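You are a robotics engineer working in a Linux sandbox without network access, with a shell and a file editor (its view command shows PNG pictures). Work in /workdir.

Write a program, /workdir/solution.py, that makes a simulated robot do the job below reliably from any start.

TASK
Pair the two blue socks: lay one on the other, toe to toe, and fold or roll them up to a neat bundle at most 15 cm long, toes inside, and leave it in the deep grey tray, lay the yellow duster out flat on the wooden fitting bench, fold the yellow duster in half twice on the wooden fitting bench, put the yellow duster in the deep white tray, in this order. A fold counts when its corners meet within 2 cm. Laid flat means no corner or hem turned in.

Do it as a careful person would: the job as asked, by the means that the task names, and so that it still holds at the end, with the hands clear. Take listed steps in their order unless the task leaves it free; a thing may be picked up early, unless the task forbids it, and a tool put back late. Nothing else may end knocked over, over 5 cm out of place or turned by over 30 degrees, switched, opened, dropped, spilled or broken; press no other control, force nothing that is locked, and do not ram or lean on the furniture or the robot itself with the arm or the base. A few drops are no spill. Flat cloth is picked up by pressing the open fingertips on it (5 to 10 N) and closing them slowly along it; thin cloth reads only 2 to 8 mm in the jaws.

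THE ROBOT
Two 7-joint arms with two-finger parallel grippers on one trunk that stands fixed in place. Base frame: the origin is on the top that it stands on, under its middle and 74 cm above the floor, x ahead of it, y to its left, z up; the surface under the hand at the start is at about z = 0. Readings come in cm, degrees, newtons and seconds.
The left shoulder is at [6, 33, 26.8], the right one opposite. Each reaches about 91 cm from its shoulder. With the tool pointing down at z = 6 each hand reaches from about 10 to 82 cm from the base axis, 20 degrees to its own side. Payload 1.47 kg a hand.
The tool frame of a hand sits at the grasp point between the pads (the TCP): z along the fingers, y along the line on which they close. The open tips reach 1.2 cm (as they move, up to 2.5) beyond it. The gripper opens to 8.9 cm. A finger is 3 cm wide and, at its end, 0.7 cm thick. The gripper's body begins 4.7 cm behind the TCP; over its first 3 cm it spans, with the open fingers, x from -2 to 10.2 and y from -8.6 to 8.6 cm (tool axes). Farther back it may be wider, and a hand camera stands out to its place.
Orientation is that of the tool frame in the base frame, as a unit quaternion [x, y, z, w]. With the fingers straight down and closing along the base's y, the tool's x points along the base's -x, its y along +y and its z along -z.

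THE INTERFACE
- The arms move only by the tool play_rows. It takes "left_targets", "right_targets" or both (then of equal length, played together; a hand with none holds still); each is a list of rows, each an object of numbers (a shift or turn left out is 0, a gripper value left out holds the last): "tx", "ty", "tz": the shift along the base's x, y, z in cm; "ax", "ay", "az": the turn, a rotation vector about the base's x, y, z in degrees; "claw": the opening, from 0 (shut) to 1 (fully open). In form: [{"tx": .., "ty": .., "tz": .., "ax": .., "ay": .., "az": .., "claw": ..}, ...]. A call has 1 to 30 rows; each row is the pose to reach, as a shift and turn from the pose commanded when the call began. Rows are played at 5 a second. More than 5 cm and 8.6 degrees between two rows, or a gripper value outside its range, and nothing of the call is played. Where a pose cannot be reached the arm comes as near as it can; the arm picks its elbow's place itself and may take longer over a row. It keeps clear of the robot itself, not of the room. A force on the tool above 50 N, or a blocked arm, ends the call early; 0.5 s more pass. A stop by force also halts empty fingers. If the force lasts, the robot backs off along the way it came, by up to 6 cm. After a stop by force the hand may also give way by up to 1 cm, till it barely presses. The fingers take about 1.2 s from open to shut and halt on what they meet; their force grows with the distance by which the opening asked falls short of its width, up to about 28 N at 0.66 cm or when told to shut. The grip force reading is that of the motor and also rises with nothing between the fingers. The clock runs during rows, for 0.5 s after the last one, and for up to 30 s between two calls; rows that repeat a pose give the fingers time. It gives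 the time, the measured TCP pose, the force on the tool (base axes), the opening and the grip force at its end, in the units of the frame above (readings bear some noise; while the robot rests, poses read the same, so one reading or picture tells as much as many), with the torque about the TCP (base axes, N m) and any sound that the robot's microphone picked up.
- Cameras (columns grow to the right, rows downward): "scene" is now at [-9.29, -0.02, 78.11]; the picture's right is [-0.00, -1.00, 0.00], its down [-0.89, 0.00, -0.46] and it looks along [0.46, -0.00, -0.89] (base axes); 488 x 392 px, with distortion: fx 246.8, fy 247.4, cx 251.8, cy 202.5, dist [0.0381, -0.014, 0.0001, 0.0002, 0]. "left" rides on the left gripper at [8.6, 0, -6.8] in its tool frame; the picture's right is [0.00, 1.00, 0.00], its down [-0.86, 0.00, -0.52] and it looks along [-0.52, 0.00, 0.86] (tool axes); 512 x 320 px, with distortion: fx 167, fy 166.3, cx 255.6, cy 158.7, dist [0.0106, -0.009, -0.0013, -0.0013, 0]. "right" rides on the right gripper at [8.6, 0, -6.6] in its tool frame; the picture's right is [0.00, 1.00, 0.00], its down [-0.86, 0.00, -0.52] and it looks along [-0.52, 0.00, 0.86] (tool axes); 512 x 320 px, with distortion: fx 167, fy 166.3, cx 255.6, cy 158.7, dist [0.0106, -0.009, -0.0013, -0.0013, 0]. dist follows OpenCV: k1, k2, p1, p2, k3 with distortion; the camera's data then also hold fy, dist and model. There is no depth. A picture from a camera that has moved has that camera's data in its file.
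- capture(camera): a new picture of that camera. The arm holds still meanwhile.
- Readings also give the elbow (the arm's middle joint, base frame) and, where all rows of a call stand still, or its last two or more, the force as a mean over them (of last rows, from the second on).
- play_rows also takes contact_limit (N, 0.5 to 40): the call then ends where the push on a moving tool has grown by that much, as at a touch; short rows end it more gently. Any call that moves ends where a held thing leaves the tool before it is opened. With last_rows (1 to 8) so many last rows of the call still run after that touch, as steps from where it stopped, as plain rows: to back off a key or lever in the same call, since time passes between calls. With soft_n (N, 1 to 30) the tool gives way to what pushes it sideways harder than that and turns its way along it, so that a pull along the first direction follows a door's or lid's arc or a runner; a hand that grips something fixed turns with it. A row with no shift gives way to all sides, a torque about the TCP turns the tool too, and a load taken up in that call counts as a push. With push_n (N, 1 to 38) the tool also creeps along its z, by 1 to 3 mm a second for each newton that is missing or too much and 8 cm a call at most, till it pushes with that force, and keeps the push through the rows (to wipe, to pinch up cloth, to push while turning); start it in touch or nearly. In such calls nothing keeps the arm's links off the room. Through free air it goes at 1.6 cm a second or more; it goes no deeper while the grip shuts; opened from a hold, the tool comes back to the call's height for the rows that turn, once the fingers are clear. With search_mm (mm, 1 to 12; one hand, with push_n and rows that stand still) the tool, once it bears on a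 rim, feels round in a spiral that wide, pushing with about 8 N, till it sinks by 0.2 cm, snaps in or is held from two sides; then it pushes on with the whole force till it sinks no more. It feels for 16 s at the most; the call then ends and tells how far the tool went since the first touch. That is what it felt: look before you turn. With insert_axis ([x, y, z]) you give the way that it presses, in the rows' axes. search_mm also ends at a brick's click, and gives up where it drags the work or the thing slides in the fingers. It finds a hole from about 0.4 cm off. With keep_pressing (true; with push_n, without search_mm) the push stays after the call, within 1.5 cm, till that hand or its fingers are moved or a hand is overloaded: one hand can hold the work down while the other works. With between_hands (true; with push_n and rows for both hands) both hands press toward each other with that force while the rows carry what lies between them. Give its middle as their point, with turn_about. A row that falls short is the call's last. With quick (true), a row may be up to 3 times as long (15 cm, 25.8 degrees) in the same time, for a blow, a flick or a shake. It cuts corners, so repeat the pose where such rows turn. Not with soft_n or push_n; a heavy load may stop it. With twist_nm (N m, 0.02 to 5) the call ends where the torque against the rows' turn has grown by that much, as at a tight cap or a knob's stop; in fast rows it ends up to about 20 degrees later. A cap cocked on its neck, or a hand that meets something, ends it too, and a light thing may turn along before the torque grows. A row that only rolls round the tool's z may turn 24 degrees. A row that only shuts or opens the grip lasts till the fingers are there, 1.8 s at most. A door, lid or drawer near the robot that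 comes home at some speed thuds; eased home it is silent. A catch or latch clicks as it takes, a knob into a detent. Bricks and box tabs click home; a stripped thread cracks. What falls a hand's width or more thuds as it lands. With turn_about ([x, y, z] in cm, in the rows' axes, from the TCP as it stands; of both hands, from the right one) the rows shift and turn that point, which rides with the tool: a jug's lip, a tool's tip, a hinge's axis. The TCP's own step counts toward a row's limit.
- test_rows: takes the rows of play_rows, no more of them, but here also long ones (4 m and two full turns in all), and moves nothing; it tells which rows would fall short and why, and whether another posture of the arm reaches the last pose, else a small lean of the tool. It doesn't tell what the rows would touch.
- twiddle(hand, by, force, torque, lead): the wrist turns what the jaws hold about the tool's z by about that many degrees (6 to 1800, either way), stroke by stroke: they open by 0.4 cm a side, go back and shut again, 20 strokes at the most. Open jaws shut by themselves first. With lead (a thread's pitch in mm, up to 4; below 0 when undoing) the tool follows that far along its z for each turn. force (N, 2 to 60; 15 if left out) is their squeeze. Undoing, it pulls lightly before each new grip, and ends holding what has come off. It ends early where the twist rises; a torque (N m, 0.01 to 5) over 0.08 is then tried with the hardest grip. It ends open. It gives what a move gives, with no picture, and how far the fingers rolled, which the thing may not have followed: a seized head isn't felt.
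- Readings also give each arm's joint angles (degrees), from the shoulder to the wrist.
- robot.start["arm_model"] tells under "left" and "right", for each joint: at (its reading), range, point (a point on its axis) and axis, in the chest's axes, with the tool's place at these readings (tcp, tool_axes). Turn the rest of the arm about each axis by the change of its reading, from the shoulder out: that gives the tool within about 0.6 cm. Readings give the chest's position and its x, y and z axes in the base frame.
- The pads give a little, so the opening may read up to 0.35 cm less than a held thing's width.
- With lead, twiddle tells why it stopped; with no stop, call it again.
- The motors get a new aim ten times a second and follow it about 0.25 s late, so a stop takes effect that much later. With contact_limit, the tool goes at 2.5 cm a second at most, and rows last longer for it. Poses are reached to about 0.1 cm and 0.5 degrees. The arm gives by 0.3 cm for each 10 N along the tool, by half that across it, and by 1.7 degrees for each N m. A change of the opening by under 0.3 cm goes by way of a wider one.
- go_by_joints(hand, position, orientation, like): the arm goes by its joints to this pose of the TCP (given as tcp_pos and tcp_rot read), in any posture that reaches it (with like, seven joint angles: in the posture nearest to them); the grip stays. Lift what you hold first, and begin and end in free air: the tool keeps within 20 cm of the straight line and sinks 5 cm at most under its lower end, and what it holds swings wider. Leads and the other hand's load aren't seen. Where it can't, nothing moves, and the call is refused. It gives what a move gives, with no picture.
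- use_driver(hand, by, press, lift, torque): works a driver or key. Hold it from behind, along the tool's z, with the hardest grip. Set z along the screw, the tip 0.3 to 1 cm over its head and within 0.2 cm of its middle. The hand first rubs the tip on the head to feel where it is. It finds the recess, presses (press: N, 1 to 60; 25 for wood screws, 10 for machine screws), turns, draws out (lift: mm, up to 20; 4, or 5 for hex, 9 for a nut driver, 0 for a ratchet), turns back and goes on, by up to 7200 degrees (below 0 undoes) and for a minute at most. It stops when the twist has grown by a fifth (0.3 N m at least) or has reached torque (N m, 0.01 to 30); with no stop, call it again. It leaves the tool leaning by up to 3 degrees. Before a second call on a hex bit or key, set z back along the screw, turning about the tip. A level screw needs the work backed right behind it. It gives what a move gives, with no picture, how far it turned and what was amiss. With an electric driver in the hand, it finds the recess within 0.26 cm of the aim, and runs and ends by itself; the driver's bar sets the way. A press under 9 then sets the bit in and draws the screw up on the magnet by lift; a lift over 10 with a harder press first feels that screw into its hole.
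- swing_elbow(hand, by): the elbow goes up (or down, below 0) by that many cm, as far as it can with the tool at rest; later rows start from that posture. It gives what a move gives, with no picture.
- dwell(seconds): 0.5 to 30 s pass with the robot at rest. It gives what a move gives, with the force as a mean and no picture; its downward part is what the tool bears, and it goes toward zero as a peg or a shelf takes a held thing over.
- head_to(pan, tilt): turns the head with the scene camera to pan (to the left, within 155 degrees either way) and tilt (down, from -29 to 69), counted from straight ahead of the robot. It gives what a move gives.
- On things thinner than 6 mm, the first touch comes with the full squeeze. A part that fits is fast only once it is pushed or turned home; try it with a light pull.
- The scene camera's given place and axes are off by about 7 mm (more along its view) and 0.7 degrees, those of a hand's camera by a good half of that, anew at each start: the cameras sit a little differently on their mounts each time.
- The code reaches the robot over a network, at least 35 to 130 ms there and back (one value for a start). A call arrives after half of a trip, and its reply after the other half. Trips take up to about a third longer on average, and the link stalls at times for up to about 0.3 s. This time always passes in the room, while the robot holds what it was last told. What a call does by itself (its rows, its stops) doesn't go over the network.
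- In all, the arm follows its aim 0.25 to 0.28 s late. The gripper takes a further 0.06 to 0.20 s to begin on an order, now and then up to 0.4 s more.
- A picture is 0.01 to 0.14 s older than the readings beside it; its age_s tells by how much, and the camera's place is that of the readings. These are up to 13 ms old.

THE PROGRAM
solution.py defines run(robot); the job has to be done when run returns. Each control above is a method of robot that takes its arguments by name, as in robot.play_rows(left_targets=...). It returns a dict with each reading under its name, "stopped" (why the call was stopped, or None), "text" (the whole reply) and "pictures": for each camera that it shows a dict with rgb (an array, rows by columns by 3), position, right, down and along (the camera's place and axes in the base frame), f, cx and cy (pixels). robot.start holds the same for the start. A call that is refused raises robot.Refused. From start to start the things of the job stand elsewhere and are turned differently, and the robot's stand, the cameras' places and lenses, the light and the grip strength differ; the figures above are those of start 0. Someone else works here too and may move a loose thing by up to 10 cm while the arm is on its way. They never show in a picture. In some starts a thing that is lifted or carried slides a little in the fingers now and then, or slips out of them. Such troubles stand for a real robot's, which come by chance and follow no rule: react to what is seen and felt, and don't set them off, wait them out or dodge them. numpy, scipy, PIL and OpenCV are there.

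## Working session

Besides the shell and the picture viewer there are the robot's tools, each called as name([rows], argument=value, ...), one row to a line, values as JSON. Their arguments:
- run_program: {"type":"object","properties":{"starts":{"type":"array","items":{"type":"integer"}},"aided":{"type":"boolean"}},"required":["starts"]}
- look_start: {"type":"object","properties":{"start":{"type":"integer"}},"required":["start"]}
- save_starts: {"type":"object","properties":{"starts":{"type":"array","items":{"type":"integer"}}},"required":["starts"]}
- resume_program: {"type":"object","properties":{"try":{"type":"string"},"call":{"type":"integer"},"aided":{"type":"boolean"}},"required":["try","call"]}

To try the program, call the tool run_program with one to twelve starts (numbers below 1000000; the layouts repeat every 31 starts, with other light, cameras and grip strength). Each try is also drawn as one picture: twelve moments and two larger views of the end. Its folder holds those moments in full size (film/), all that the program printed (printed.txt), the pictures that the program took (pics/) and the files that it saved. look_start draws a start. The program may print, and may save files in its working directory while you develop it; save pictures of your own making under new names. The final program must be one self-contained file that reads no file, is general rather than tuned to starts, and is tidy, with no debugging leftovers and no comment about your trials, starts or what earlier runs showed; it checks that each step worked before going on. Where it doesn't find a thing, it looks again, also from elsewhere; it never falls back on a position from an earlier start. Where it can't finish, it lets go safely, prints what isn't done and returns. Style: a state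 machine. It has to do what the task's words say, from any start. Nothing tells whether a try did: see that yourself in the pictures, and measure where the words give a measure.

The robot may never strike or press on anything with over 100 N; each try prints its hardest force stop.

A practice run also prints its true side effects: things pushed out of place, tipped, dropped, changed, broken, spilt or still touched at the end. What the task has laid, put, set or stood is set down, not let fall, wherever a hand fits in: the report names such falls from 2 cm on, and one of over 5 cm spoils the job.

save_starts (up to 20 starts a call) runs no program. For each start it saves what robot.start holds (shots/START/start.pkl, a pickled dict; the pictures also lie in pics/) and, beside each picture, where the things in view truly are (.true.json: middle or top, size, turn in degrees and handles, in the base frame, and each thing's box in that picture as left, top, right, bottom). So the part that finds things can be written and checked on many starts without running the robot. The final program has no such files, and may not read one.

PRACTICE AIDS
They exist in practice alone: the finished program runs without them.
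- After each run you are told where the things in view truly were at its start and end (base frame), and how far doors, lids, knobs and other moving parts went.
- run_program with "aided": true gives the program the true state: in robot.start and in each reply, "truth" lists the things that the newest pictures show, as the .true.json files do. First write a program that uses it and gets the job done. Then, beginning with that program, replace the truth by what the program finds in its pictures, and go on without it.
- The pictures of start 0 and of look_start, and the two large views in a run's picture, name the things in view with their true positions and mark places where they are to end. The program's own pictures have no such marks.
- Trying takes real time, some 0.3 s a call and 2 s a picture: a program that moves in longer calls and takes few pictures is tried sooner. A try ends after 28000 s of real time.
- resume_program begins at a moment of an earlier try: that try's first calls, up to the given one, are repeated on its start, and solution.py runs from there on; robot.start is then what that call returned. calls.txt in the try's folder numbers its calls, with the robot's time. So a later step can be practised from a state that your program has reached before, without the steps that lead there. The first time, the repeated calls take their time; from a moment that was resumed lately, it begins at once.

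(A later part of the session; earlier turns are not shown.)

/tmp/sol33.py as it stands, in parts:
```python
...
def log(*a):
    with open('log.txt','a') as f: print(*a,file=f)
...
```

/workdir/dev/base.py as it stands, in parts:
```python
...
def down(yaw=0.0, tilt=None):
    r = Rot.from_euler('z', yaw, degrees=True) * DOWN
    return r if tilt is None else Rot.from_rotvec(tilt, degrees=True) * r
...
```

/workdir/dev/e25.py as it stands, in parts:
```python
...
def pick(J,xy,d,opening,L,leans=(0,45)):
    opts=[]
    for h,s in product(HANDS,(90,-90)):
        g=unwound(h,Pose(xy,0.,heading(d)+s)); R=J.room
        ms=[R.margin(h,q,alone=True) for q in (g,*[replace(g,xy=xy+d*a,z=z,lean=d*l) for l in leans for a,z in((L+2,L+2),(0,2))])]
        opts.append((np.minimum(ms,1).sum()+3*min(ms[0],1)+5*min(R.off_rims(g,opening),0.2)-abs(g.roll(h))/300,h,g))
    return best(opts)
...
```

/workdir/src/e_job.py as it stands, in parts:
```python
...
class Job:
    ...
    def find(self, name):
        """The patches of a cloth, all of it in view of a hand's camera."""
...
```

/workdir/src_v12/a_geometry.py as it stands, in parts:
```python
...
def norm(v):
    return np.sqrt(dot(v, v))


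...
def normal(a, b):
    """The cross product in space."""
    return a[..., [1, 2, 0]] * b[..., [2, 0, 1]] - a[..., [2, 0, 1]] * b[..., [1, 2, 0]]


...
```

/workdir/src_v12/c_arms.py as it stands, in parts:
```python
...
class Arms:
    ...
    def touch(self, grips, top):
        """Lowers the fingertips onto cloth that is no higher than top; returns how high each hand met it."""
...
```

```bash
cd /workdir; cat dev/e20.py | cut -c1-220 | head -14; for f in runs/033_start*/log.txt; do grep -B12 -E "^R iron" $f >/dev/null && grep -E "^R " $f | grep -B1 iron | cut -c1-120; done; grep -hE "^(F2|F2b|F2c|TRAY1|TRAY2) " runs/03[12]_start*/log.txt | sed "s/'//g; s/, z:.*//" | cut -c1-100 | head -50
```

```text
REL=0; IRON=[]; CAP=330
_release=Job.release
def release(J,hand,flap,inward):
    A=J.arms
    if flap is not HALVED or REL==0: return _release(J,hand,flap,inward)
    p=A.pose(hand); rim=J.room.off_rims(replace(p.shifted(inward*4.),z=1.3),8.8); log('RIM %.1f'%rim)
    if rim<0: return _release(J,hand,flap,inward)
    if REL==1:
        A.feel({hand:replace(p,z=0.6)},0.4,3.5); log('PIN z%.2f F%.1f'%(A.pose(hand).z,A.force(hand)[2]))
    A.open_from(hand,-inward,8.8); p=A.pose(hand); log('OPENED F',A.force(hand))
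    if REL==2 and J.room.off_rims(p.shifted(inward*6.),8.8)>0: A.glide({hand:[p.shifted(inward*6.)]},1.5); p=A.pose(hand)
    A.glide({hand:[p.shifted(up=4),replace(p.shifted(up=9),lean=np.zeros(2))]},2.)
Job.release=release
def iron(J,r,way,at,lift):
R f2 R1 S m2.3 u 1.1,0.8,-1.2 v -0.2,0.2,0.1 z 0.3,1.0,2.2,2.5 top 3.3 size 15.5,15.3 area 225
R iron(1, 0)(-2, 3) l0.25 m2.4 u 1.1,0.8,-1.3 v -0.3,0.2,0.3 z 0.3,1.0,2.2,2.4 top 3.3 size 15.5,15.5 area 228
R f2 R2 L m1.6 u 1.1,-0.2,-0.4 v -0.0,0.8,0.0 z 0.3,0.9,1.5,2.7 top 3.4 size 16.0,14.8 area 223
R iron(1, 0)(-2, 3) l0.6 m1.7 u 1.2,-0.2,-0.6 v -0.1,0.7,0.2 z 0.3,0.9,1.5,2.5 top 3.4 size 16.0,14.7 area 222
R f2 R1 S m1.7 u 1.3,0.5,-0.0 v -1.1,0.3,-1.0 z 0.3,0.9,1.2,2.1 top 4.3 size 15.2,15.8 area 226
R iron(1, 1)(-1, -1) l0.25 m1.8 u 1.3,0.5,-0.1 v -1.1,0.5,-0.5 z 0.3,0.8,1.2,2.0 top 4.0 size 15.2,15.8 area 226
R f2 R1 L m2.3 u 0.9,0.3,-1.3 v -0.5,0.4,-0.4 z 0.3,1.3,1.6,2.4 top 4.2 size 15.9,14.5 area 221
R iron(1, 0)(-2, 3) l0.25 m1.5 u 0.9,0.3,-0.6 v -0.4,0.4,-0.4 z 0.3,1.2,1.5,2.3 top 4.2 size 15.9,14.6 area 222
R f2 R2 S m2.3 u 1.0,-0.0,-1.3 v -0.3,0.2,-0.0 z 0.3,0.9,1.6,2.5 top 3.8 size 15.3,15.2 area 222
R iron(1, 0)(-2, 3) l0.25 m2.5 u 1.1,0.1,-1.4 v -0.3,0.1,0.1 z 0.3,0.9,1.5,2.5 top 3.7 size 15.3,15.1 area 222
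F2 {m: 5.4, u: [0.9, 0.8, -4.5], v: [-1.2, -0.5, -0.3]
F2b {m: 5.2, u: [1.0, 1.0, -4.1], v: [-1.1, -0.4, -0.2]
F2c {m: 4.5, u: [1.0, 1.0, -3.4], v: [-1.1, -0.4, -0.2]
TRAY1 {m: 1.2, u: [-0.2, 1.0, 0.4], v: [-0.1, -0.3, -1.0]
TRAY2 {m: 1.2, u: [-0.1, 1.1, 0.5], v: [-0.2, -0.5, -0.8]
F2 {m: 1.9, u: [0.6, 1.6, 0.1], v: [-0.5, -1.1, -0.4]
F2b {m: 2.1, u: [0.7, 1.8, 0.2], v: [-0.5, -1.0, 0.3]
F2c {m: 2.4, u: [0.7, 1.5, -0.5], v: [-0.5, -1.0, 0.5]
TRAY1 {m: 1.3, u: [0.7, 1.2, -0.0], v: [0.3, 0.5, 0.2]
TRAY2 {m: 1.4, u: [0.6, 1.3, 0.2], v: [0.4, 0.6, 0.7]
F2 {m: 2.1, u: [1.5, 0.7, -0.2], v: [-1.5, -0.8, -0.8]
F2b {m: 2.0, u: [1.2, 0.6, 0.0], v: [-1.6, -0.7, 0.0]
F2c {m: 2.0, u: [1.3, 0.7, 0.0], v: [-1.5, -0.7, 0.0]
F2 {m: 2.2, u: [0.6, 2.1, 0.1], v: [0.5, -0.6, -0.9]
F2b {m: 2.3, u: [0.7, 2.2, -0.1], v: [0.5, -0.6, -0.5]
F2c {m: 2.3, u: [0.7, 2.1, -0.1], v: [0.5, -0.7, -0.4]
TRAY1 {m: 4.0, u: [0.5, 0.7, -3.2], v: [0.5, 0.2, 0.9]
TRAY2 {m: 4.0, u: [0.3, 0.6, -3.4], v: [0.7, 0.5, 1.0]
F2 {m: 1.3, u: [1.1, 1.3, 0.3], v: [-0.1, 0.1, -0.3]
F2b {m: 1.4, u: [1.1, 1.4, 0.6], v: [0.0, 0.4, 0.5]
F2c {m: 1.4, u: [1.1, 1.4, 0.3], v: [-0.1, 0.4, 0.4]
TRAY1 {m: 1.8, u: [0.7, 1.5, 0.0], v: [0.7, 1.0, 1.7]
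TRAY2 {m: 2.1, u: [0.4, 1.5, 0.0], v: [1.0, 1.2, 2.1]
F2 {m: 2.9, u: [1.0, 2.4, 0.8], v: [-0.3, -1.7, -2.1]
F2b {m: 3.2, u: [1.1, 2.6, 1.4], v: [-0.3, -1.8, -1.7]
F2c {m: 2.7, u: [1.1, 2.2, 0.7], v: [-0.3, -1.6, -1.5]
TRAY1 {m: 3.5, u: [1.6, 2.6, 1.1], v: [-0.7, -2.3, -2.3]
TRAY2 {m: 3.8, u: [1.8, 3.4, 2.0], v: [-0.3, -1.7, -1.7]
F2 {m: 2.4, u: [0.9, 2.2, 0.1], v: [0.4, -0.9, -1.5]
F2b {m: 2.7, u: [0.9, 2.6, 0.2], v: [0.5, -0.6, -0.9]
F2c {m: 2.3, u: [0.9, 2.0, -0.3], v: [0.4, -0.6, -0.8]
TRAY1 {m: 3.0, u: [0.9, 0.8, -2.0], v: [0.1, 0.5, 0.8]
TRAY2 {m: 2.7, u: [0.9, 0.9, -1.8], v: [0.5, 0.7, 1.2]
F2 {m: 2.1, u: [0.9, 1.6, -0.1], v: [0.3, -1.2, -1.5]
F2b {m: 2.2, u: [0.9, 1.9, -0.3], v: [0.4, -1.0, -0.9]
F2c {m: 2.1, u: [0.8, 1.7, -0.3], v: [0.4, -1.0, -0.8]
TRAY1 {m: 5.0, u: [0.2, 0.2, -4.7], v: [0.8, 0.5, 1.8]
TRAY2 {m: 5.0, u: [0.2, 0.2, -4.7], v: [0.8, 0.5, 1.7]
F2 {m: 2.3, u: [0.6, 0.6, -1.0], v: [0.2, -0.8, -1.3]
F2b {m: 1.7, u: [0.7, 0.8, -0.7], v: [0.3, -0.7, -0.6]
F2c {m: 1.7, u: [0.7, 0.7, -0.7], v: [0.2, -0.7, -0.5]
TRAY1 {m: 1.7, u: [1.0, 0.7, -0.6], v: [0.5, 0.5, -0.1]
TRAY2 {m: 1.8, u: [1.4, 1.1, -0.4], v: [0.6, 0.7, 0.1]
F2 {m: 6.2, u: [1.2, 1.0, -4.9], v: [0.0, 0.8, -1.1]
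F2b {m: 7.8, u: [1.4, 3.1, -4.6], v: [0.5, 0.6, -1.0]
F2c {m: 4.7, u: [1.4, 3.1, -1.0], v: [0.4, 0.6, -1.8]
TRAY1 {m: 6.2, u: [0.6, 1.8, -4.0], v: [0.7, 1.4, -0.8]
TRAY2 {m: 6.7, u: [0.5, 1.8, -4.6], v: [0.8, 1.5, -0.5]
```

```bash
cd /workdir; grep -E "^(R (fold|f2)|VAR)" runs/03[6-9]_start*/log.txt | sed 's/runs.//; s/_start/ /; s/.log.txt:/ /; s/ size.*//' | cut -c1-130
```

```text
036 465 VAR {'FB': (8.8, 0, 1.0, [(4, 25, 2.0, 1.2), (7, 45, 2.0, 1.2), (4, 0, 2.0, 1.2), (4, 45, 2.0, 1.2), (4, 0, 2.0, 3.0), (1,
036 466 VAR {'FB': (6.0, 0, 1.0, [(7, 0, 2.0, 1.2), (7, 45, 2.0, 1.2), (7, 25, 2.0, 1.2), (1, 0, 2.0, 1.2), (4, 0, 2.0, 1.2), (4, 
036 469 VAR {'FB': (8.8, -3, 1.0, [(7, 0, 2.0, 1.2), (4, 45, 2.0, 1.2), (4, 0, 2.0, 1.2), (4, 0, 2.0, 3.0), (1, 0, 2.0, 1.2), (7, 
036 472 VAR {'FB': (6.0, -3, 1.0, [(4, 0, 2.0, 3.0), (4, 25, 2.0, 1.2), (7, 45, 2.0, 1.2), (7, 25, 2.0, 1.2), (4, 45, 2.0, 1.2), (
036 473 VAR {'FB': (8.8, 0, 1.0, [(4, 0, 2.0, 3.0), (7, 25, 2.0, 1.2), (7, 0, 2.0, 1.2), (1, 0, 2.0, 1.2), (4, 25, 2.0, 1.2), (4, 
036 474 VAR {'FB': (6.0, 0, 1.0, [(4, 45, 2.0, 1.2), (7, 45, 2.0, 1.2), (1, 0, 2.0, 1.2), (7, 0, 2.0, 1.2), (4, 0, 2.0, 1.2), (7, 
036 476 VAR {'FB': (8.8, -3, 1.0, [(7, 45, 2.0, 1.2), (4, 0, 2.0, 1.2), (7, 25, 2.0, 1.2), (4, 45, 2.0, 1.2), (4, 25, 2.0, 1.2), (
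036 480 VAR {'FB': (6.0, -3, 1.0, [(4, 0, 2.0, 3.0), (1, 0, 2.0, 1.2), (7, 45, 2.0, 1.2), (4, 25, 2.0, 1.2), (7, 25, 2.0, 1.2), (7
036 484 VAR {'FB': (8.8, 0, 1.0, [(4, 0, 2.0, 1.2), (1, 0, 2.0, 1.2), (7, 45, 2.0, 1.2), (4, 45, 2.0, 1.2), (4, 25, 2.0, 1.2), (4,
036 485 VAR {'FB': (6.0, 0, 1.0, [(7, 45, 2.0, 1.2), (1, 0, 2.0, 1.2), (7, 0, 2.0, 1.2), (7, 25, 2.0, 1.2), (4, 25, 2.0, 1.2), (4,
036 491 VAR {'FB': (8.8, -3, 1.0, [(7, 45, 2.0, 1.2), (4, 25, 2.0, 1.2), (4, 0, 2.0, 1.2), (1, 0, 2.0, 1.2), (7, 0, 2.0, 1.2), (4,
036 495 VAR {'FB': (6.0, -3, 1.0, [(4, 0, 2.0, 1.2), (1, 0, 2.0, 1.2), (7, 45, 2.0, 1.2), (4, 45, 2.0, 1.2), (4, 0, 2.0, 3.0), (4,
037 496 VAR {'REL': 0, 'RZ': 2.4, 'STOW': (2, 3), 'TWIST': 0.35, 'QUARTERED': {'jaws': 5.0}}
037 496 R f2 R0 S m3.3 u 1.0,-0.6,-2.3 v -0.0,0.3,0.6 z 0.3,1.0,1.9,2.5 top 3.6
037 498 VAR {'REL': 3, 'RZ': 2.4, 'STOW': (1, 2, 3), 'TWIST': 0.35, 'QUARTERED': {'jaws': 5.0}}
037 499 VAR {'REL': 3, 'RZ': 2.4, 'STOW': (1, 2, 3), 'TWIST': 0.0, 'QUARTERED': {'jaws': 4.0}}
037 499 R f2 R3 S m2.5 u 0.6,-0.8,-1.8 v -0.1,-0.2,0.4 z 0.3,1.3,2.0,2.8 top 3.3
037 500 VAR {'REL': 3, 'RZ': 1.9, 'STOW': (2, 3), 'TWIST': 0.0, 'QUARTERED': {'jaws': 5.0}}
037 500 R f2 R3 L m2.1 u 1.3,0.3,-0.8 v -0.3,-0.1,-0.4 z 0.3,0.9,1.4,2.4 top 3.8
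037 503 VAR {'REL': 0, 'RZ': 2.4, 'STOW': (1, 2, 3), 'TWIST': 0.0, 'QUARTERED': {'jaws': 5.0}}
037 503 R f2 R0 S m1.5 u 1.2,0.3,0.1 v -0.5,0.7,0.2 z 0.3,0.5,1.7,2.4 top 3.4
037 503 R f2 R0 S m2.4 u 1.3,0.5,-0.9 v -0.4,0.2,0.7 z 0.3,0.9,1.3,1.8 top 3.2
037 505 VAR {'REL': 3, 'RZ': 2.4, 'STOW': (2, 3), 'TWIST': 0.35, 'QUARTERED': {'jaws': 4.0}}
037 505 R f2 R3 S m3.7 u 0.8,-1.1,-2.6 v -0.3,0.9,1.0 z 0.3,0.7,1.5,1.9 top 3.7
037 505 R f2 R3 S m2.5 u 1.2,0.4,-1.2 v 0.0,0.7,0.9 z 0.3,0.9,1.4,1.9 top 3.2
037 506 VAR {'REL': 3, 'RZ': 1.9, 'STOW': (2, 3), 'TWIST': 0.35, 'QUARTERED': {'jaws': 6.0}}
037 507 VAR {'REL': 3, 'RZ': 1.9, 'STOW': (1, 2, 3), 'TWIST': 0.35, 'QUARTERED': {'jaws': 4.0}}
037 507 R f2 R3 S m3.5 u 0.7,-0.1,-2.0 v -0.2,1.3,2.0 z 0.3,1.0,1.2,1.6 top 3.6
037 509 VAR {'REL': 0, 'RZ': 2.4, 'STOW': (2, 3), 'TWIST': 0.0, 'QUARTERED': {'jaws': 4.0}}
037 509 R f2 R0 L m1.8 u 1.2,1.5,0.3 v -0.4,-0.9,-1.3 z 0.3,1.0,1.3,2.1 top 3.6
037 511 VAR {'REL': 0, 'RZ': 2.4, 'STOW': (1, 2, 3), 'TWIST': 0.35, 'QUARTERED': {'jaws': 6.0}}
037 511 R f2 R0 S m1.8 u 1.0,0.6,-0.5 v 0.3,1.2,1.2 z 0.3,0.9,1.1,1.8 top 3.3
037 511 R f2 R0 L m5.1 u 1.6,0.0,-3.5 v -0.4,0.4,0.3 z 0.6,1.1,1.8,2.6 top 4.1
037 515 VAR {'REL': 3, 'RZ': 2.4, 'STOW': (2, 3), 'TWIST': 0.0, 'QUARTERED': {'jaws': 6.0}}
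037 515 R f2 R3 S m1.8 u 0.9,0.4,-0.9 v -0.2,0.1,-0.1 z 0.3,1.0,1.5,2.1 top 3.5
037 515 R f2 R3 S m2.2 u 1.0,0.7,-1.2 v 0.2,0.5,0.6 z 0.3,0.9,1.4,2.3 top 3.2
037 522 VAR {'REL': 3, 'RZ': 1.9, 'STOW': (1, 2, 3), 'TWIST': 0.0, 'QUARTERED': {'jaws': 6.0}}
037 522 R f2 R3 S m2.4 u 0.6,-1.0,-1.4 v -0.4,1.3,0.9 z 0.3,1.3,0.8,1.7 top 3.8
037 522 R f2 R3 L m2.3 u 0.5,0.1,-1.8 v -0.1,-0.5,-0.3 z 0.3,1.2,2.2,2.4 top 3.9
038 527 VAR {'JOG': [('side', 'u', 0.6), ('side', 'v', 0.6)], 'LAY': 0, 'HALVED': {'short': 4.8}, 'SWERVE': {True: array([0.3, 1.4
038 527 R f2 S m2.4 u 1.6,1.8,1.9 v -1.2,1.1,1.2 z 0.3,0.4,0.4,1.9 top 3.3
038 529 VAR {'JOG': [('back', 'u', 1.5), ('back', 'v', 1.5)], 'LAY': 1, 'HALVED': {'short': 4.8}, 'SWERVE': {True: array([0.3, 1.4
038 529 R f2 S m3.3 u 0.6,3.1,1.0 v -0.2,-0.3,2.2 z 0.3,0.7,0.5,2.0 top 2.9
038 531 VAR {'JOG': [('side', 'u', 4.0), ('side', 'v', 4.0)], 'LAY': 1, 'HALVED': {'short': 4.8}, 'SWERVE': {True: array([0.3, 1.4
038 531 R f2 S m3.2 u -2.1,-2.8,-1.6 v -1.8,-1.5,0.8 z 0.3,0.7,0.3,0.9 top 3.3
038 534 VAR {'JOG': [('back', 'u', 0.6), ('back', 'v', 0.6)], 'LAY': 2, 'HALVED': {'short': 4.8}, 'SWERVE': {True: array([0.3, 1.4
038 534 R f2 S m2.3 u 1.0,1.8,0.8 v -0.3,1.4,1.3 z 0.3,0.7,0.6,2.4 top 3.4
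038 535 VAR {'JOG': [('vee', 'u', 0.6)], 'LAY': 0, 'HALVED': {'short': 4.8}, 'SWERVE': {True: array([0.3, 1.4]), False: array([0. 
038 535 R f2 S m4.2 u -2.6,-3.5,-1.7 v -2.0,-2.3,0.5 z 0.3,0.7,0.3,0.8 top 3.3
038 536 VAR {'JOG': [('side', 'v', 0.6), ('side', 'u', 0.6)], 'LAY': 1, 'HALVED': {'short': 4.8}, 'SWERVE': {True: array([0.3, 1.4
038 536 R f2 S m3.1 u -1.3,-2.3,-1.7 v 0.5,-2.0,-2.2 z 0.3,0.7,0.3,0.8 top 3.5
038 538 VAR {'JOG': [('vee', 'u', 1.5)], 'LAY': 0, 'HALVED': {'short': 4.8}, 'SWERVE': {True: array([0.3, 1.4]), False: array([0. 
038 538 R f2 L m2.3 u 0.9,1.9,1.7 v -0.3,1.4,1.2 z 0.3,0.6,0.6,2.4 top 3.1
038 540 VAR {'JOG': [('side', 'u', 1.5), ('side', 'v', 1.5)], 'LAY': 2, 'HALVED': {'short': 4.8}, 'SWERVE': {True: array([0.3, 1.4
038 540 R f2 S m3.0 u 1.2,2.9,1.1 v -0.6,0.7,0.7 z 0.3,0.7,1.0,2.0 top 3.1
038 542 VAR {'JOG': [('side', 'u', 4.0), ('side', 'v', 4.0)], 'LAY': 2, 'HALVED': {'short': 4.8}, 'SWERVE': {True: array([0.3, 1.4
038 542 R f2 S m3.1 u 0.5,3.0,1.7 v -0.2,0.9,1.1 z 0.3,0.8,0.5,1.6 top 2.9
038 546 VAR {'JOG': [('back', 'u', 4.0), ('back', 'v', 4.0)], 'LAY': 0, 'HALVED': {'short': 4.8}, 'SWERVE': {True: array([0.3, 1.4
038 546 R f2 S m2.4 u 0.7,1.1,-0.2 v 0.2,2.1,2.1 z 0.3,0.9,0.4,1.1 top 3.4
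038 547 VAR {'JOG': [('vee', 'u', 4.0)], 'LAY': 1, 'HALVED': {'short': 4.8}, 'SWERVE': {True: array([0.3, 1.4]), False: array([0. 
038 547 R f2 S m3.5 u -2.3,-3.0,-1.4 v -1.6,-1.7,0.4 z 0.3,0.8,0.3,0.9 top 3.4
038 553 VAR {'JOG': [('side', 'u', 0.6), ('side', 'v', 0.6)], 'LAY': 2, 'HALVED': {'short': 4.8}, 'SWERVE': {True: array([0.3, 1.4
038 553 R f2 S m3.9 u -2.0,-3.1,-1.9 v -1.7,-2.4,0.1 z 0.3,0.6,0.3,1.1 top 3.2
039 558 VAR {'T': [('O', 6.5), ('K', 6.5), ('O', 6.5), ('A', 5.5)]}
039 558 R f2 S m1.9 u 1.3,1.8,1.2 v -0.8,-0.7,-0.9 z 0.3,0.5,1.4,2.4 top 3.9
039 559 VAR {'T': [('O', 8.0), ('K', 6.5, 7), ('O', 5.0), ('B', 5.5)]}
039 559 R f2 S m1.8 u 1.3,1.0,-0.0 v 0.2,-0.7,-1.0 z 0.4,1.0,2.0,2.4 top 3.4
039 562 VAR {'T': [('K', 6.5), ('O', 6.5), ('A', 5.5), ('O', 5.0)]}
039 562 R f2 S m1.3 u 0.5,1.1,0.0 v -0.2,-0.6,-0.6 z 0.3,1.1,1.4,2.1 top 4.1
039 565 VAR {'T': [('O', 5.0), ('O', 8.0), ('K', 6.5, 7), ('B', 5.5)]}
039 565 R f2 L m1.9 u 1.0,1.6,-0.1 v 0.2,-0.6,-1.2 z 0.3,0.9,1.9,2.2 top 3.6
039 566 VAR {'T': [('O', 8.0), ('A', 7.3), ('O', 6.5), ('K', 6.5, 7)]}
039 566 R f2 S m2.3 u 0.6,1.9,0.2 v -0.2,-1.2,-0.5 z 0.3,1.0,1.1,1.9 top 3.6
039 567 VAR {'T': [('A', 5.5), ('O', 6.5), ('K', 6.5), ('O', 8.0)]}
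039 567 R f2 S m3.3 u 1.0,3.2,2.1 v 0.4,-0.2,-1.7 z 0.3,0.7,0.6,1.8 top 3.6
039 569 VAR {'T': [('K', 6.5, 7), ('O', 5.0), ('O', 6.5), ('A', 7.3)]}
039 569 R f2 L m1.6 u 0.6,1.4,0.1 v 0.1,-0.7,-1.3 z 0.3,0.9,1.3,2.6 top 4.5
039 572 VAR {'T': [('K', 6.5), ('O', 6.5), ('O', 6.5), ('A', 5.5)]}
039 572 R f2 S m2.5 u 1.0,2.5,0.5 v -0.0,-0.5,-0.8 z 0.3,0.8,1.2,2.1 top 3.3
039 573 VAR {'T': [('O', 6.5), ('O', 6.5), ('A', 7.3), ('K', 6.5)]}
039 573 R f2 L m2.4 u 1.1,1.5,0.8 v -0.2,-0.3,-2.2 z 0.3,0.8,1.4,2.4 top 4.1
039 577 VAR {'T': [('O', 5.0), ('K', 6.5), ('O', 8.0), ('B', 5.5)]}
039 577 R f2 S m1.6 u 0.5,1.5,0.0 v -0.1,-0.5,-0.6 z 0.3,1.0,1.4,2.1 top 4.0
039 578 VAR {'T': [('A', 7.3), ('O', 8.0), ('O', 6.5), ('K', 6.5, 7)]}
039 578 R f2 S m3.0 u 0.7,3.0,1.2 v 0.2,-0.4,0.0 z 0.3,0.9,0.6,1.7 top 3.1
039 584 VAR {'T': [('O', 6.5), ('A', 5.5), ('K', 6.5, 7), ('O', 5.0)]}
039 584 R f2 S m1.9 u 0.8,1.9,0.4 v 0.5,-0.4,-1.0 z 0.3,0.9,1.6,2.3 top 4.2
```

```bash
cd /workdir; cat > dev/t_opt.py <<'E'
import re,glob,numpy as np,itertools,sys
np.set_printoptions(precision=2,suppress=True)
def get(run,pat):
    out=[]
    for f in sorted(glob.glob(f'/workdir/runs/{run}_start*/log.txt')):
        m=re.findall(r'^R (?:%s) ([SL]) m\S+ u (\S+) v (\S+)'%pat,open(f).read(),re.M)
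        if m: out.append(np.array([eval(m[-1][1]),eval(m[-1][2])]).T)
    return np.array(out)
def M(E):
    P=np.concatenate([np.zeros_like(E[...,:1,:]),E],-2); return np.linalg.norm(P[...,:,None,:]-P[...,None,:,:],axis=-1).max((-1,-2))
if __name__=='__main__':
    A,B,T=get('039','f2'),get('040','fold'),get('040','stow'); print(A.mean(0).T,B.mean(0).T,T.mean(0).T,sep='\n')
    bench=np.concatenate([A-A.mean(0)+B.mean(0),B]); rng=np.random.default_rng(0)
    D=T-B; S=bench[rng.integers(len(bench),size=4000)]+rng.normal(0,.15,(4000,3,2)); TT=S+D[rng.integers(len(D),size=4000)]
    res=[]
    for a,b,c,d in itertools.product(np.arange(-.5,.31,.1),np.arange(-.9,.2,.1),(-.3,-.15,0),(-.3,-.15,0,.15,.3)):
        sh=np.array([[a,c],[b-a,d+c],[b,d]]); mb,mt=M(S+sh)<=2,M(TT+sh)<=2; res.append((mb.mean()+.5*(mb&mt).mean(),mb.mean(),(mb&mt).mean(),a,b,c,d))
    print(np.array(sorted(res)[::-1][:6])); print((M(S)<=2).mean(),((M(S)<=2)&(M(TT)<=2)).mean())
E
python dev/t_opt.py
```

```text
[[ 0.87  1.87  0.53]
 [ 0.01 -0.57 -0.98]]
[[ 1.13  1.42  0.53]
 [ 0.19 -0.19 -0.25]]
[[ 1.31  1.74  1.05]
 [ 0.5  -0.01  0.41]]
[[ 1.03  0.78  0.5   0.1  -0.3   0.    0.3 ]
 [ 1.03  0.78  0.5   0.1  -0.4   0.    0.3 ]
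 [ 1.02  0.78  0.5   0.1  -0.5   0.    0.3 ]
 [ 1.02  0.78  0.5   0.1  -0.3  -0.15  0.3 ]
 [ 1.02  0.79  0.48  0.2  -0.2   0.    0.3 ]
 [ 1.02  0.78  0.48  0.2  -0.3   0.    0.3 ]]
0.69675 0.4335
```

```bash
cd /workdir; awk '/^== fold_in_quarter/,/^R fold/' runs/040_start612/log.txt | grep -v like | cut -c1-150
```

```text
== fold_in_quarter
[203] play_rows 1 r2 t386.0   l [27.61,19.87,27.57] F[-0.5,-0.7,-0.2] w7.76 g0.1 E[-12,46,47] J[37,-57,1,155,-7,72,36] M[0.02,0.01,0.03]
[204] go_by_joints  r4 t388.7   l [25.95,41.81,12.68] F[-0.1,0.5,-0.2] w7.76 g0.0 E[-11,25,50] J[-24,-49,0,173,0,56,-60] M[0.03,-0.03,-0.01]
[205] go_by_joints  r2 t389.5   r [35.01,-32.99,13.36] F[0.5,-0.3,-1.3] w4.51 g0.0 E[-3,-21,52] J[138,37,-137,159,30,55,-24] M[-0.01,0.03,-0.01]
[206] capture  r1 t  left
     T blue [[3.4, 76.8, 2.2], [7.5, 73.4, 2.5], [6.8, 75.5, 0.7], [4.6, 82.0, 1.7]] top 4.0 open 0.3
     T blue [[2.3, 78.5, 2.1], [5.6, 73.3, 2.4], [7.7, 77.1, 0.6], [4.7, 82.8, 0.8]] top 4.5 open 0.34
     T yell [[33.0, 36.3, 1.7], [22.5, 10.6, 1.5], [22.6, 9.4, 0.3], [32.5, 35.2, 1.1]] top 2.5 open 0.53
[207] go_by_joints  r4 t392.4   l [14.09,12.78,12.65] F[-0.2,0.0,-0.3] w7.76 g0.1 E[-2,50,50] J[67,-49,2,173,2,56,45] M[0.0,0.0,-0.02]
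[208] go_by_joints  r1 t393.2   r [35.01,-32.99,13.36] F[1.1,0.2,-0.1] w4.51 g0.0 E[-3,-21,52] J[138,37,-137,159,30,55,-24] M[-0.01,0.0,-0.04]
[209] capture  r1 t  left
     T blue [[2.3, 78.5, 2.1], [5.6, 73.3, 2.4], [7.7, 77.1, 0.6], [4.7, 82.8, 0.8]] top 4.5 open 0.34
     T yell [[33.0, 36.3, 1.7], [22.5, 10.6, 1.5], [22.6, 9.4, 0.3], [32.5, 35.2, 1.1]] top 2.5 open 0.53
[210] go_by_joints  r3 t395.5   l [30.77,8.91,12.66] F[0.5,0.7,0.1] w7.76 g0.1 E[4,35,56] J[43,-15,2,151,0,44,22] M[0.0,-0.03,0.01]
[211] go_by_joints  r1 t396.3   r [35.0,-32.98,13.36] F[0.2,-0.3,-0.6] w4.51 g0.1 E[-3,-21,52] J[138,37,-137,159,30,55,-24] M[0.04,0.02,0.0]
[212] capture  r1 t  left
     T blue [[2.3, 78.5, 2.1], [5.6, 73.3, 2.4], [7.7, 77.1, 0.6], [4.7, 82.8, 0.8]] top 4.5 open 0.34
     T yell [[33.0, 36.3, 1.7], [22.5, 10.6, 1.5], [22.6, 9.4, 0.3], [32.5, 35.2, 1.1]] top 2.5 open 0.53
[213] play_rows 4 r2 t397.8   l [30.71,8.72,3.42] F[0.0,0.0,-0.3] w7.76 g0.0 E[10,29,56] J[42,1,2,154,0,25,23] M[0.0,-0.01,-0.01]
[214] play_rows 6 r5 t399.5 stopped in row 5 (left hand): the force on the tool changed by as much as was asked; the c  l [30.76,8.79,2.34] F[0.1,-1.0
[215] play_rows 3 r4 t400.6   l [30.76,8.82,1.9] F[-0.4,1.2,7.1] w7.88 g3.4 E[11,28,56] J[43,4,1,154,-8,23,31] M[0.29,-0.1,0.01]
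[216] play_rows 22 r27 t406.2   l [31.89,11.49,2.82] F[-0.7,0.9,10.6] w0.85 g27.5 E[11,28,56] J[44,4,0,151,-24,33,44] M[0.12,-0.04,-0.02]
HELD 0.85
[217] play_rows 14 r25 t409.6   l [38.34,27.36,4.86] F[-0.4,0.8,2.8] w0.79 g27.1 E[9,34,56] J[33,-5,-24,158,-4,27,-9] M[0.08,-0.03,-0.03]
[218] play_rows 8 r12 t411.8   l [38.85,28.91,4.8] F[-0.7,-0.7,0.3] w4.04 g0.9 E[9,34,56] J[32,-5,-25,157,-4,28,-12] M[-0.03,-0.02,0.01]
[219] play_rows 5 r8 t413.5   l [38.69,28.96,13.7] F[-0.4,0.4,-0.1] w4.04 g0.1 E[2,38,56] J[30,-21,-24,152,-11,48,-6] M[0.03,0.02,0.01]
CPU 0.3
== inspect_duster2
[220] play_rows 1 r2 t414.9   l [38.69,28.96,13.68] F[-0.9,0.1,0.6] w8.87 g0.1 E[2,38,56] J[30,-21,-24,152,-11,48,-6] M[0.01,-0.01,0.0]
[221] go_by_joints  r3 t417.2   l [31.25,30.65,27.59] F[-0.1,-0.6,-0.4] w8.87 g0.0 E[-16,33,47] J[-1,-57,0,155,7,72,-36] M[0.02,-0.01,0.03]
[222] go_by_joints  r1 t417.9   r [35.01,-32.99,13.36] F[-0.3,0.0,0.6] w4.51 g0.0 E[-3,-20,53] J[138,38,-137,159,31,55,-24] M[0.02,-0.01,0.03]
[223] capture  r1 t  left
     T blue [[3.4, 76.8, 2.2], [7.5, 73.4, 2.5], [6.8, 75.5, 0.7], [4.6, 82.0, 1.7]] top 4.0 open 0.3
     T blue [[2.3, 78.5, 2.1], [5.6, 73.3, 2.4], [7.7, 77.1, 0.6], [4.7, 82.8, 0.8]] top 4.5 open 0.34
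     T yell [[32.8, 36.3, 0.7], [33.5, 37.3, 1.1], [32.7, 35.4, 2.1], [32.3, 35.2, 0.3]] top 3.4 open 0.28
AX ([37.2, 27.6], 69.4, 68.3, 158.3, 27.6, 14.8)
SEEN [(231, [15.7, 15.4], 20.8)]
[224] go_by_joints  r4 t421.3   l [13.88,59.52,27.51] F[0.5,0.3,0.8] w8.87 g0.1 E[4,23,55] J[-77,-30,-2,136,6,86,-151] M[-0.01,0.05,0.0]
[225] go_by_joints  r1 t422.1   r [35.01,-32.99,13.36] F[0.0,0.5,0.7] w4.51 g0.0 E[-3,-20,53] J[138,38,-137,159,31,55,-24] M[0.0,-0.01,-0.02]
[226] capture  r1 t  left
     T blue [[3.4, 76.8, 2.2], [7.5, 73.4, 2.5], [6.8, 75.5, 0.7], [4.6, 82.0, 1.7]] top 4.0 open 0.3
     T blue [[2.3, 78.5, 2.1], [5.6, 73.3, 2.4], [7.7, 77.1, 0.6], [4.7, 82.8, 0.8]] top 4.5 open 0.34
     T yell [[32.8, 36.3, 0.7], [33.5, 37.3, 1.1], [32.7, 35.4, 2.1], [32.3, 35.2, 0.3]] top 3.4 open 0.28
TRAY white [16. 53.] 2.5
CPU 0.7
R fold S m2.4 u 1.2,2.4,0.3 v -0.1,-0.4,-0.3 z 0.3,0.7,1.1,2.1 top 3.4 size 15.7,15.4 area 231
```

```bash
cd /workdir; cat > dev/t_dec.py <<'E'
import re,glob,json,numpy as np,sys
np.set_printoptions(precision=1,suppress=True,linewidth=200,sign=' ',floatmode='fixed')
rows=[]
for f in sorted(sum([glob.glob(f'/workdir/runs/{r}_start*/log.txt') for r in sys.argv[1:]],[])):
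    L=open(f).read(); i=L.find('== fold_in_quarter')
    if i<0: continue
    j=L.find('== inspect_duster2',i); A,B=L[i:j],L[j:]
    if 'SETBACK' in A or j<0: continue
    c0=np.array(json.loads(re.findall(r'T yell (\[\[.*?\]\])',A)[-1])); c1=np.array(json.loads(re.findall(r'T yell (\[\[.*?\]\])',B)[0]))
    P=[(np.array(json.loads(p)),np.array(json.loads(F)),float(w)) for p,F,w in re.findall(r'play_rows.*? [lr] (\[[^]]*\]) F(\[[^]]*\]) w(\S+)',A)]
    k=[n for n,p in enumerate(P) if p[2]<1.6][0]; pick,rel,down,touch=P[k],P[k+1],P[k-1],P[k-2]
    mv=np.linalg.norm((c1-c0)[:,:2],axis=1); st,go=np.argsort(mv)[:2],np.argsort(mv)[2:]
    u=(c0[st].mean(0)-c0[go].mean(0))[:2]; u/=np.linalg.norm(u); v=np.array([-u[1],u[0]]); v*=np.sign(v@(c0[0,:2]-pick[0][:2])); Bm=np.array([u,v]).T
    L1,L2=st[np.argsort(c0[st,2])]; L4,L3=go[np.argsort(c0[go,2])]; q=lambda p:p[:2]@Bm
    m=np.linalg.norm(c1[:,None,:2]-c1[:,:2],axis=-1).max()
    r=np.r_[q(c1[L1]-c0[L1]),q(c1[L2]-c0[L2])[0],q(c0[L2]-c0[L1]),q(c0[L3]-c0[L4]),q(pick[0]-c0[L4]),q(c0[L1]-rel[0]),q(c1[L3]-rel[0]),q(c1[L4]-rel[0]),c0[L2,2],c0[L3,2],touch[0][2],down[1][2],pick[2],rel[2],rel[1][2],m]; rows.append(r)
    print(f[14:17],f[23:26],r)
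R=np.array(rows); print('dL1u v dL2u | sk1 u v | sk2 u v | pick u v | tgt u v | L3 u v | L4 u v | z2 z3 touch F w w Frel m'); np.set_printoptions(precision=2); print(R.mean(0)); print(R.std(0))
for k,n in((11,'L3u'),(13,'L4u'),(12,'L3v'),(14,'L4v')): print(n,np.corrcoef(R.T)[k])
E
python dev/t_dec.py 039 040
```

```text
039 558 [-0.1  0.1  0.1  1.1 -0.8  1.6  0.8  5.2 -7.5  4.3  8.8  6.0  8.3  5.4  8.0  0.3  1.6  2.3  6.1  1.4  1.1  1.7  1.9]
039 559 [ 0.1  0.0  0.1  1.3  0.0  1.5  0.5  5.3 -7.8  4.1  8.7  5.3  8.0  4.2  7.7  1.5  0.8  2.4  5.4  1.3  1.2  0.2  1.8]
039 562 [-0.1 -0.1  0.0  0.4 -0.7  0.6 -0.0  5.0 -8.2  4.8  9.0  5.9  8.4  4.8  8.3  2.3  1.8  2.4  5.8  1.5  1.2  1.4  1.3]
039 565 [-0.1 -0.1 -0.1  1.0  0.2  1.4  0.7  5.3 -6.8  5.1  7.5  6.6  6.7  4.8  6.2  1.5  1.4  2.3  6.0  0.9  0.8  1.8  1.9]
039 566 [-0.1 -0.1 -0.0  0.6 -0.6  0.8 -0.2 22.2 -8.9  3.4  9.0  5.3  7.8  3.6  8.5  2.0  1.8  1.9  7.4  1.1  4.0 -0.1  2.3]
039 567 [-0.4 -0.2 -0.4  0.9  0.3  1.0  1.8  5.0 -6.8  4.5  8.4  7.3  8.0  6.2  6.6  1.7  1.2  2.3  8.4  1.0  0.9  2.2  3.3]
039 569 [-0.1  0.2 -0.1  0.6  0.0  1.4  1.2  5.5 -6.3  5.2  7.8  6.5  7.3  5.3  6.7  1.4  1.6  2.3  6.8  1.0  0.9  0.9  1.6]
039 572 [-0.2  0.0 -0.2  1.0 -0.1  0.8  0.4  5.2 -7.7  4.4  8.6  6.7  8.0  4.6  7.8  1.3  1.0  2.3  5.2  0.9  0.8  0.1  2.5]
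039 573 [-0.1 -0.0 -0.1  1.1 -0.2  1.5  1.3  5.2 -6.4  4.8  8.0  6.2  7.7  5.5  5.7  1.2  1.2  2.4  6.1  0.9  0.8  0.2  2.4]
039 577 [-0.1  0.1 -0.1  0.6 -0.1  0.9  0.3 22.5 -8.5  3.4  8.6  4.9  8.2  3.4  8.1  1.1  1.8  1.9 10.0  1.1  4.0  0.4  1.6]
039 578 [-0.2 -0.2 -0.1  0.6 -0.0  1.2  0.6  5.3 -7.6  4.6  8.7  7.4  8.2  5.6  8.6  1.7  1.7  2.3  5.6  0.9  0.9  2.4  3.0]
039 584 [-0.3  0.2 -0.3  0.9  0.5  1.1  0.7  5.1 -7.6  4.9  8.3  6.6  8.2  5.1  7.6  1.0  0.7  2.3  8.2  1.3  0.9  3.0  1.9]
040 591 [-0.1  0.0 -0.1  1.4 -0.0  1.3  0.5  5.2 -7.9  5.0  8.1  6.4  8.5  5.9  8.3  1.4  1.5  2.3  6.9  0.9  0.9  3.9  1.5]
040 592 [ 0.1  0.0  0.2  1.0 -0.2  0.5 -0.9  5.1 -7.8  5.5  7.8  7.3  7.3  5.9  8.5  0.6  1.7  2.3  4.8  1.1  0.8  4.8  1.8]
040 599 [ 0.0  0.0 -0.0  1.2  0.2  1.2  0.8  5.3 -7.7  5.5  8.3  7.2  8.1  5.5  7.7  1.7  1.6  2.4  5.0  0.8  0.8  3.1  1.7]
040 601 [ 0.1 -0.0  0.1  1.0 -0.1  1.6  0.2  5.4 -7.8  5.4  8.1  7.1  7.9  5.7  7.8  0.9  1.6  2.3  5.6  0.8  0.8  2.0  1.6]
040 602 [ 0.0  0.1  0.5  0.9 -2.7  0.7 -6.8  4.6 -8.6  4.6  8.2  6.3  9.3  5.8  8.2  4.1  1.8  2.3  6.4  1.2  1.0  2.4  1.9]
040 606 [ 0.1  0.1 -0.0  0.7  0.6  1.3  0.3  5.0 -7.7  5.8  7.7  7.4  7.3  5.5  7.5  1.3  1.7  2.3  8.0  0.8  0.8  1.1  1.9]
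040 607 [-0.2 -0.1 -0.2  0.7  0.1  1.3 -0.2  5.3 -8.6  5.6  8.3  7.5  7.7  6.2  7.6  2.1  1.9  2.4  6.3  1.0  1.0  2.1  2.2]
040 610 [ 0.1 -0.0  0.1  1.0  0.2  1.5  0.3  5.1 -7.9  5.2  8.0  5.5  8.4  5.3  7.7  1.1  2.0  2.3  6.2  1.5  1.4  0.2  1.1]
040 612 [-0.1  0.2 -0.1  1.2 -0.1  1.1  0.5  5.4 -7.9  5.1  8.3  7.5  8.2  5.4  8.2  1.7  1.5  2.3  7.1  0.8  0.8  2.8  2.4]
040 617 [-0.0  0.1  0.0  1.5  0.0  1.4  1.3  5.2 -6.8  4.9  8.3  6.3  8.2  4.6  7.0  1.4  0.3  2.3  6.5  0.9  0.8  1.6  2.3]
040 619 [-0.2 -0.1 -0.2  1.4  0.4  1.1  1.0  5.0 -7.0  5.3  7.8  6.5  7.5  6.1  6.5  0.9  1.2  2.3  7.6  0.9  0.8  1.8  1.7]
dL1u v dL2u | sk1 u v | sk2 u v | pick u v | tgt u v | L3 u v | L4 u v | z2 z3 touch F w w Frel m
[-0.08  0.01 -0.04  0.97 -0.14  1.17  0.22  6.67 -7.65  4.85  8.27  6.50  7.97  5.23  7.60  1.49  1.45  2.29  6.58  1.05  1.19  1.74  1.99]
[ 0.13  0.11  0.18  0.30  0.64  0.31  1.59  4.85  0.68  0.61  0.41  0.75  0.51  0.74  0.78  0.72  0.42  0.12  1.22  0.21  0.89  1.25  0.50]
L3u [-0.25 -0.18 -0.23  0.06  0.26 -0.04  0.07 -0.57  0.20  0.71 -0.39  1.00 -0.27  0.74 -0.06  0.01  0.04  0.58 -0.23 -0.57 -0.66  0.61  0.44]
L4u [-0.23 -0.22 -0.04  0.26  0.02  0.11 -0.10 -0.73  0.24  0.73 -0.45  0.74 -0.00  1.00 -0.17  0.05  0.15  0.69 -0.23 -0.21 -0.74  0.61  0.16]
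L3v [ 0.01  0.18  0.37  0.06 -0.58 -0.17 -0.48  0.01 -0.46 -0.32  0.54 -0.27  1.00 -0.00  0.51  0.46  0.04 -0.02  0.06  0.36  0.09  0.07 -0.03]
L4v [ 0.31  0.11  0.42 -0.29 -0.35 -0.44 -0.40  0.26 -0.81 -0.22  0.53 -0.06  0.51 -0.17  1.00  0.19  0.43 -0.22 -0.15  0.29  0.30  0.27 -0.13]
```

```bash
cd /workdir; cp solution.py dev/clean_041.py; cat dev/build.sh; for s in 558 559; do grep -nE "^== |^start|^end" runs/039_start$s/log.txt | head -12 | tr '\n' ' '; grep -A1 "^== fold_in_quarter" runs/039_start$s/log.txt | cut -c1-60; grep -c . runs/039_start$s/calls.txt; sed -n 1,8p runs/039_start$s/calls.txt;  done; ls runs | grep -v "_start[0-9]*$" | head; cat > solution.py <<'E'
import time
def run(robot):
    t=time.ctime(); r=robot.dwell(seconds=5); print(t,time.ctime(),r['time_s'])
E
```

```text
#!/bin/bash
cd /workdir; cat src/[a-z]_*.py "$@" > solution.py; python -m py_compile solution.py && wc -l solution.py
1:start 558 Wed Dec 23 01:13:46 2026 9:== inspect_duster0 18:== drag_duster 33:== inspect_duster0 44:== spread_duster 69:== inspect_duster0 83:== fold_in_half 121:== inspect_duster1 136:== fold_in_quarter 165:== inspect_duster2 177:== testO 210:== look == fold_in_quarter
[61] play_rows 1 r2 t138.4   r [43.17,-22.32,27.51] F[1.5,0.
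149
1 3.7 s go_by_joints
2 5.8 s go_by_joints
3 8.7 s go_by_joints
4 11.8 s go_by_joints
5 12.0 s capture
6 17.3 s play_rows
7 21.0 s go_by_joints
8 21.1 s capture
1:start 559 Wed Dec 23 01:14:09 2026 7:== inspect_duster0 16:== drag_duster 31:== inspect_duster0 42:== spread_duster 67:== inspect_duster0 79:== fold_in_half 114:== inspect_duster1 127:== fold_in_quarter 155:== inspect_duster2 167:== testO 200:== look == fold_in_quarter
[57] play_rows 1 r1 t126.2   l [44.26,-2.5,27.52] F[-0.6,-0.
143
1 3.7 s go_by_joints
2 6.7 s go_by_joints
3 10.0 s go_by_joints
4 10.1 s capture
5 16.1 s play_rows
6 18.1 s go_by_joints
7 18.2 s capture
8 19.5 s play_rows
```

resume_program(try="039_start558", call=12)

```text
start 558: the program ran to its end; ended at 42 s after 1 calls; force stops 0; side effects: duster is still touched; picture: runs/042_start558/film.png
truly, at the start (base frame, cm): blue sock middle [40.0, 58.7, 0.3], its own corners (two of the hem, then the upper outer ends) [[21.9, 63.0, 0.6], [39.3, 50.2, 0.2], [59.4, 60.1, 0.3], [55.6, 66.7, 0.6]], the middle of its top edge [37.2, 59.8, 0.2], 100% lying open; blue sock middle [40.0, 47.0, 0.3], its own corners (two of the hem, then the upper outer ends) [[21.9, 51.3, 0.6], [39.3, 38.5, 0.2], [59.4, 48.4, 0.3], [55.6, 55.0, 0.6]], the middle of its top edge [37.2, 48.1, 0.2], 100% lying open; yellow duster middle [56.2, 32.5, 1.9], its own corners [[65.4, 38.7, 1.5], [64.6, 28.0, 0.3], [45.4, 26.5, 0.5], [60.3, 42.5, 1.5]], 30% lying open; wooden fitting bench top [34.5, -0.5, 0.0], turned -90.0 degrees; deep white tray top [25.4, 9.8, 0.4], turned -34.0 degrees; deep white tray middle [25.4, 9.8, 2.3], turned -34.0 degrees; deep grey tray middle [7.2, 54.9, 2.3], turned -92.0 degrees
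truly, at the end (base frame, cm): deep grey tray top [7.2, 54.9, 0.4], turned -92.0 degrees; blue sock middle [40.0, 58.7, 0.3], its own corners (two of the hem, then the upper outer ends) [[21.9, 63.0, 0.6], [39.3, 50.2, 0.2], [59.4, 60.1, 0.3], [55.6, 66.7, 0.6]], the middle of its top edge [37.2, 59.8, 0.2], 100% lying open; blue sock middle [40.0, 47.0, 0.3], its own corners (two of the hem, then the upper outer ends) [[21.9, 51.3, 0.6], [39.3, 38.5, 0.2], [59.4, 48.4, 0.3], [55.6, 55.0, 0.6]], the middle of its top edge [37.2, 48.1, 0.2], 100% lying open; yellow duster middle [51.0, -9.4, 1.0], its own corners [[62.0, -1.3, 0.8], [62.1, -7.7, 0.3], [43.8, -21.3, 3.5], [38.5, 0.8, 0.4]], 57% lying open; wooden fitting bench top [34.5, -0.5, 0.0], turned -90.0 degrees; deep white tray top [25.4, 9.8, 0.4], turned -34.0 degrees; deep white tray middle [25.4, 9.8, 2.3], turned -34.0 degrees
Wed Dec 23 04:21:36 2026 Wed Dec 23 04:22:00 2026 42.4
```

resume_program(try="039_start559", call=12)

```text
start 559: the program ran to its end; ended at 38 s after 1 calls; force stops 0; side effects: duster is still touched; picture: runs/043_start559/film.png
truly, at the start (base frame, cm): deep grey tray top [11.0, 69.5, 0.4], turned -88.0 degrees; blue sock middle [40.0, 78.6, 0.3], its own corners (two of the hem, then the upper outer ends) [[21.9, 83.0, 0.6], [39.4, 70.2, 0.2], [59.4, 80.1, 0.3], [55.7, 86.7, 0.6]], the middle of its top edge [37.2, 79.8, 0.2], 100% lying open; blue sock middle [40.0, 66.9, 0.3], its own corners (two of the hem, then the upper outer ends) [[21.9, 71.3, 0.6], [39.4, 58.5, 0.2], [59.4, 68.4, 0.3], [55.7, 75.0, 0.6]], the middle of its top edge [37.2, 68.1, 0.2], 100% lying open; yellow duster middle [56.2, 52.4, 1.9], its own corners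 [[65.4, 58.7, 1.5], [64.7, 48.0, 0.3], [45.4, 46.5, 0.5], [60.3, 62.5, 1.5]], 30% lying open; wooden fitting bench top [34.5, 19.5, 0.0], turned -90.0 degrees; deep white tray top [30.2, 33.6, 0.4], turned 82.0 degrees; deep white tray middle [30.2, 33.6, 2.3], turned 82.0 degrees
truly, at the end (base frame, cm): deep grey tray top [11.0, 69.5, 0.4], turned -88.0 degrees; blue sock middle [40.0, 78.6, 0.3], its own corners (two of the hem, then the upper outer ends) [[21.9, 83.0, 0.6], [39.4, 70.2, 0.2], [59.4, 80.1, 0.3], [55.7, 86.7, 0.6]], the middle of its top edge [37.2, 79.8, 0.2], 100% lying open; blue sock middle [40.0, 66.9, 0.3], its own corners (two of the hem, then the upper outer ends) [[21.9, 71.3, 0.6], [39.4, 58.5, 0.2], [59.4, 68.4, 0.3], [55.7, 75.0, 0.6]], the middle of its top edge [37.2, 68.1, 0.2], 100% lying open; yellow duster middle [50.6, 0.4, 1.0], its own corners [[61.3, 8.7, 0.9], [62.0, 2.9, 0.3], [46.1, -11.6, 0.2], [36.4, 7.5, 0.5]], 55% lying open; wooden fitting bench top [34.5, 19.5, 0.0], turned -90.0 degrees; deep white tray top [30.2, 33.6, 0.4], turned 82.0 degrees
Wed Dec 23 04:24:21 2026 Wed Dec 23 04:24:38 2026 38.1
```

```bash
cd /workdir; cp dev/clean_041.py solution.py
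```

```text
(no output)
```

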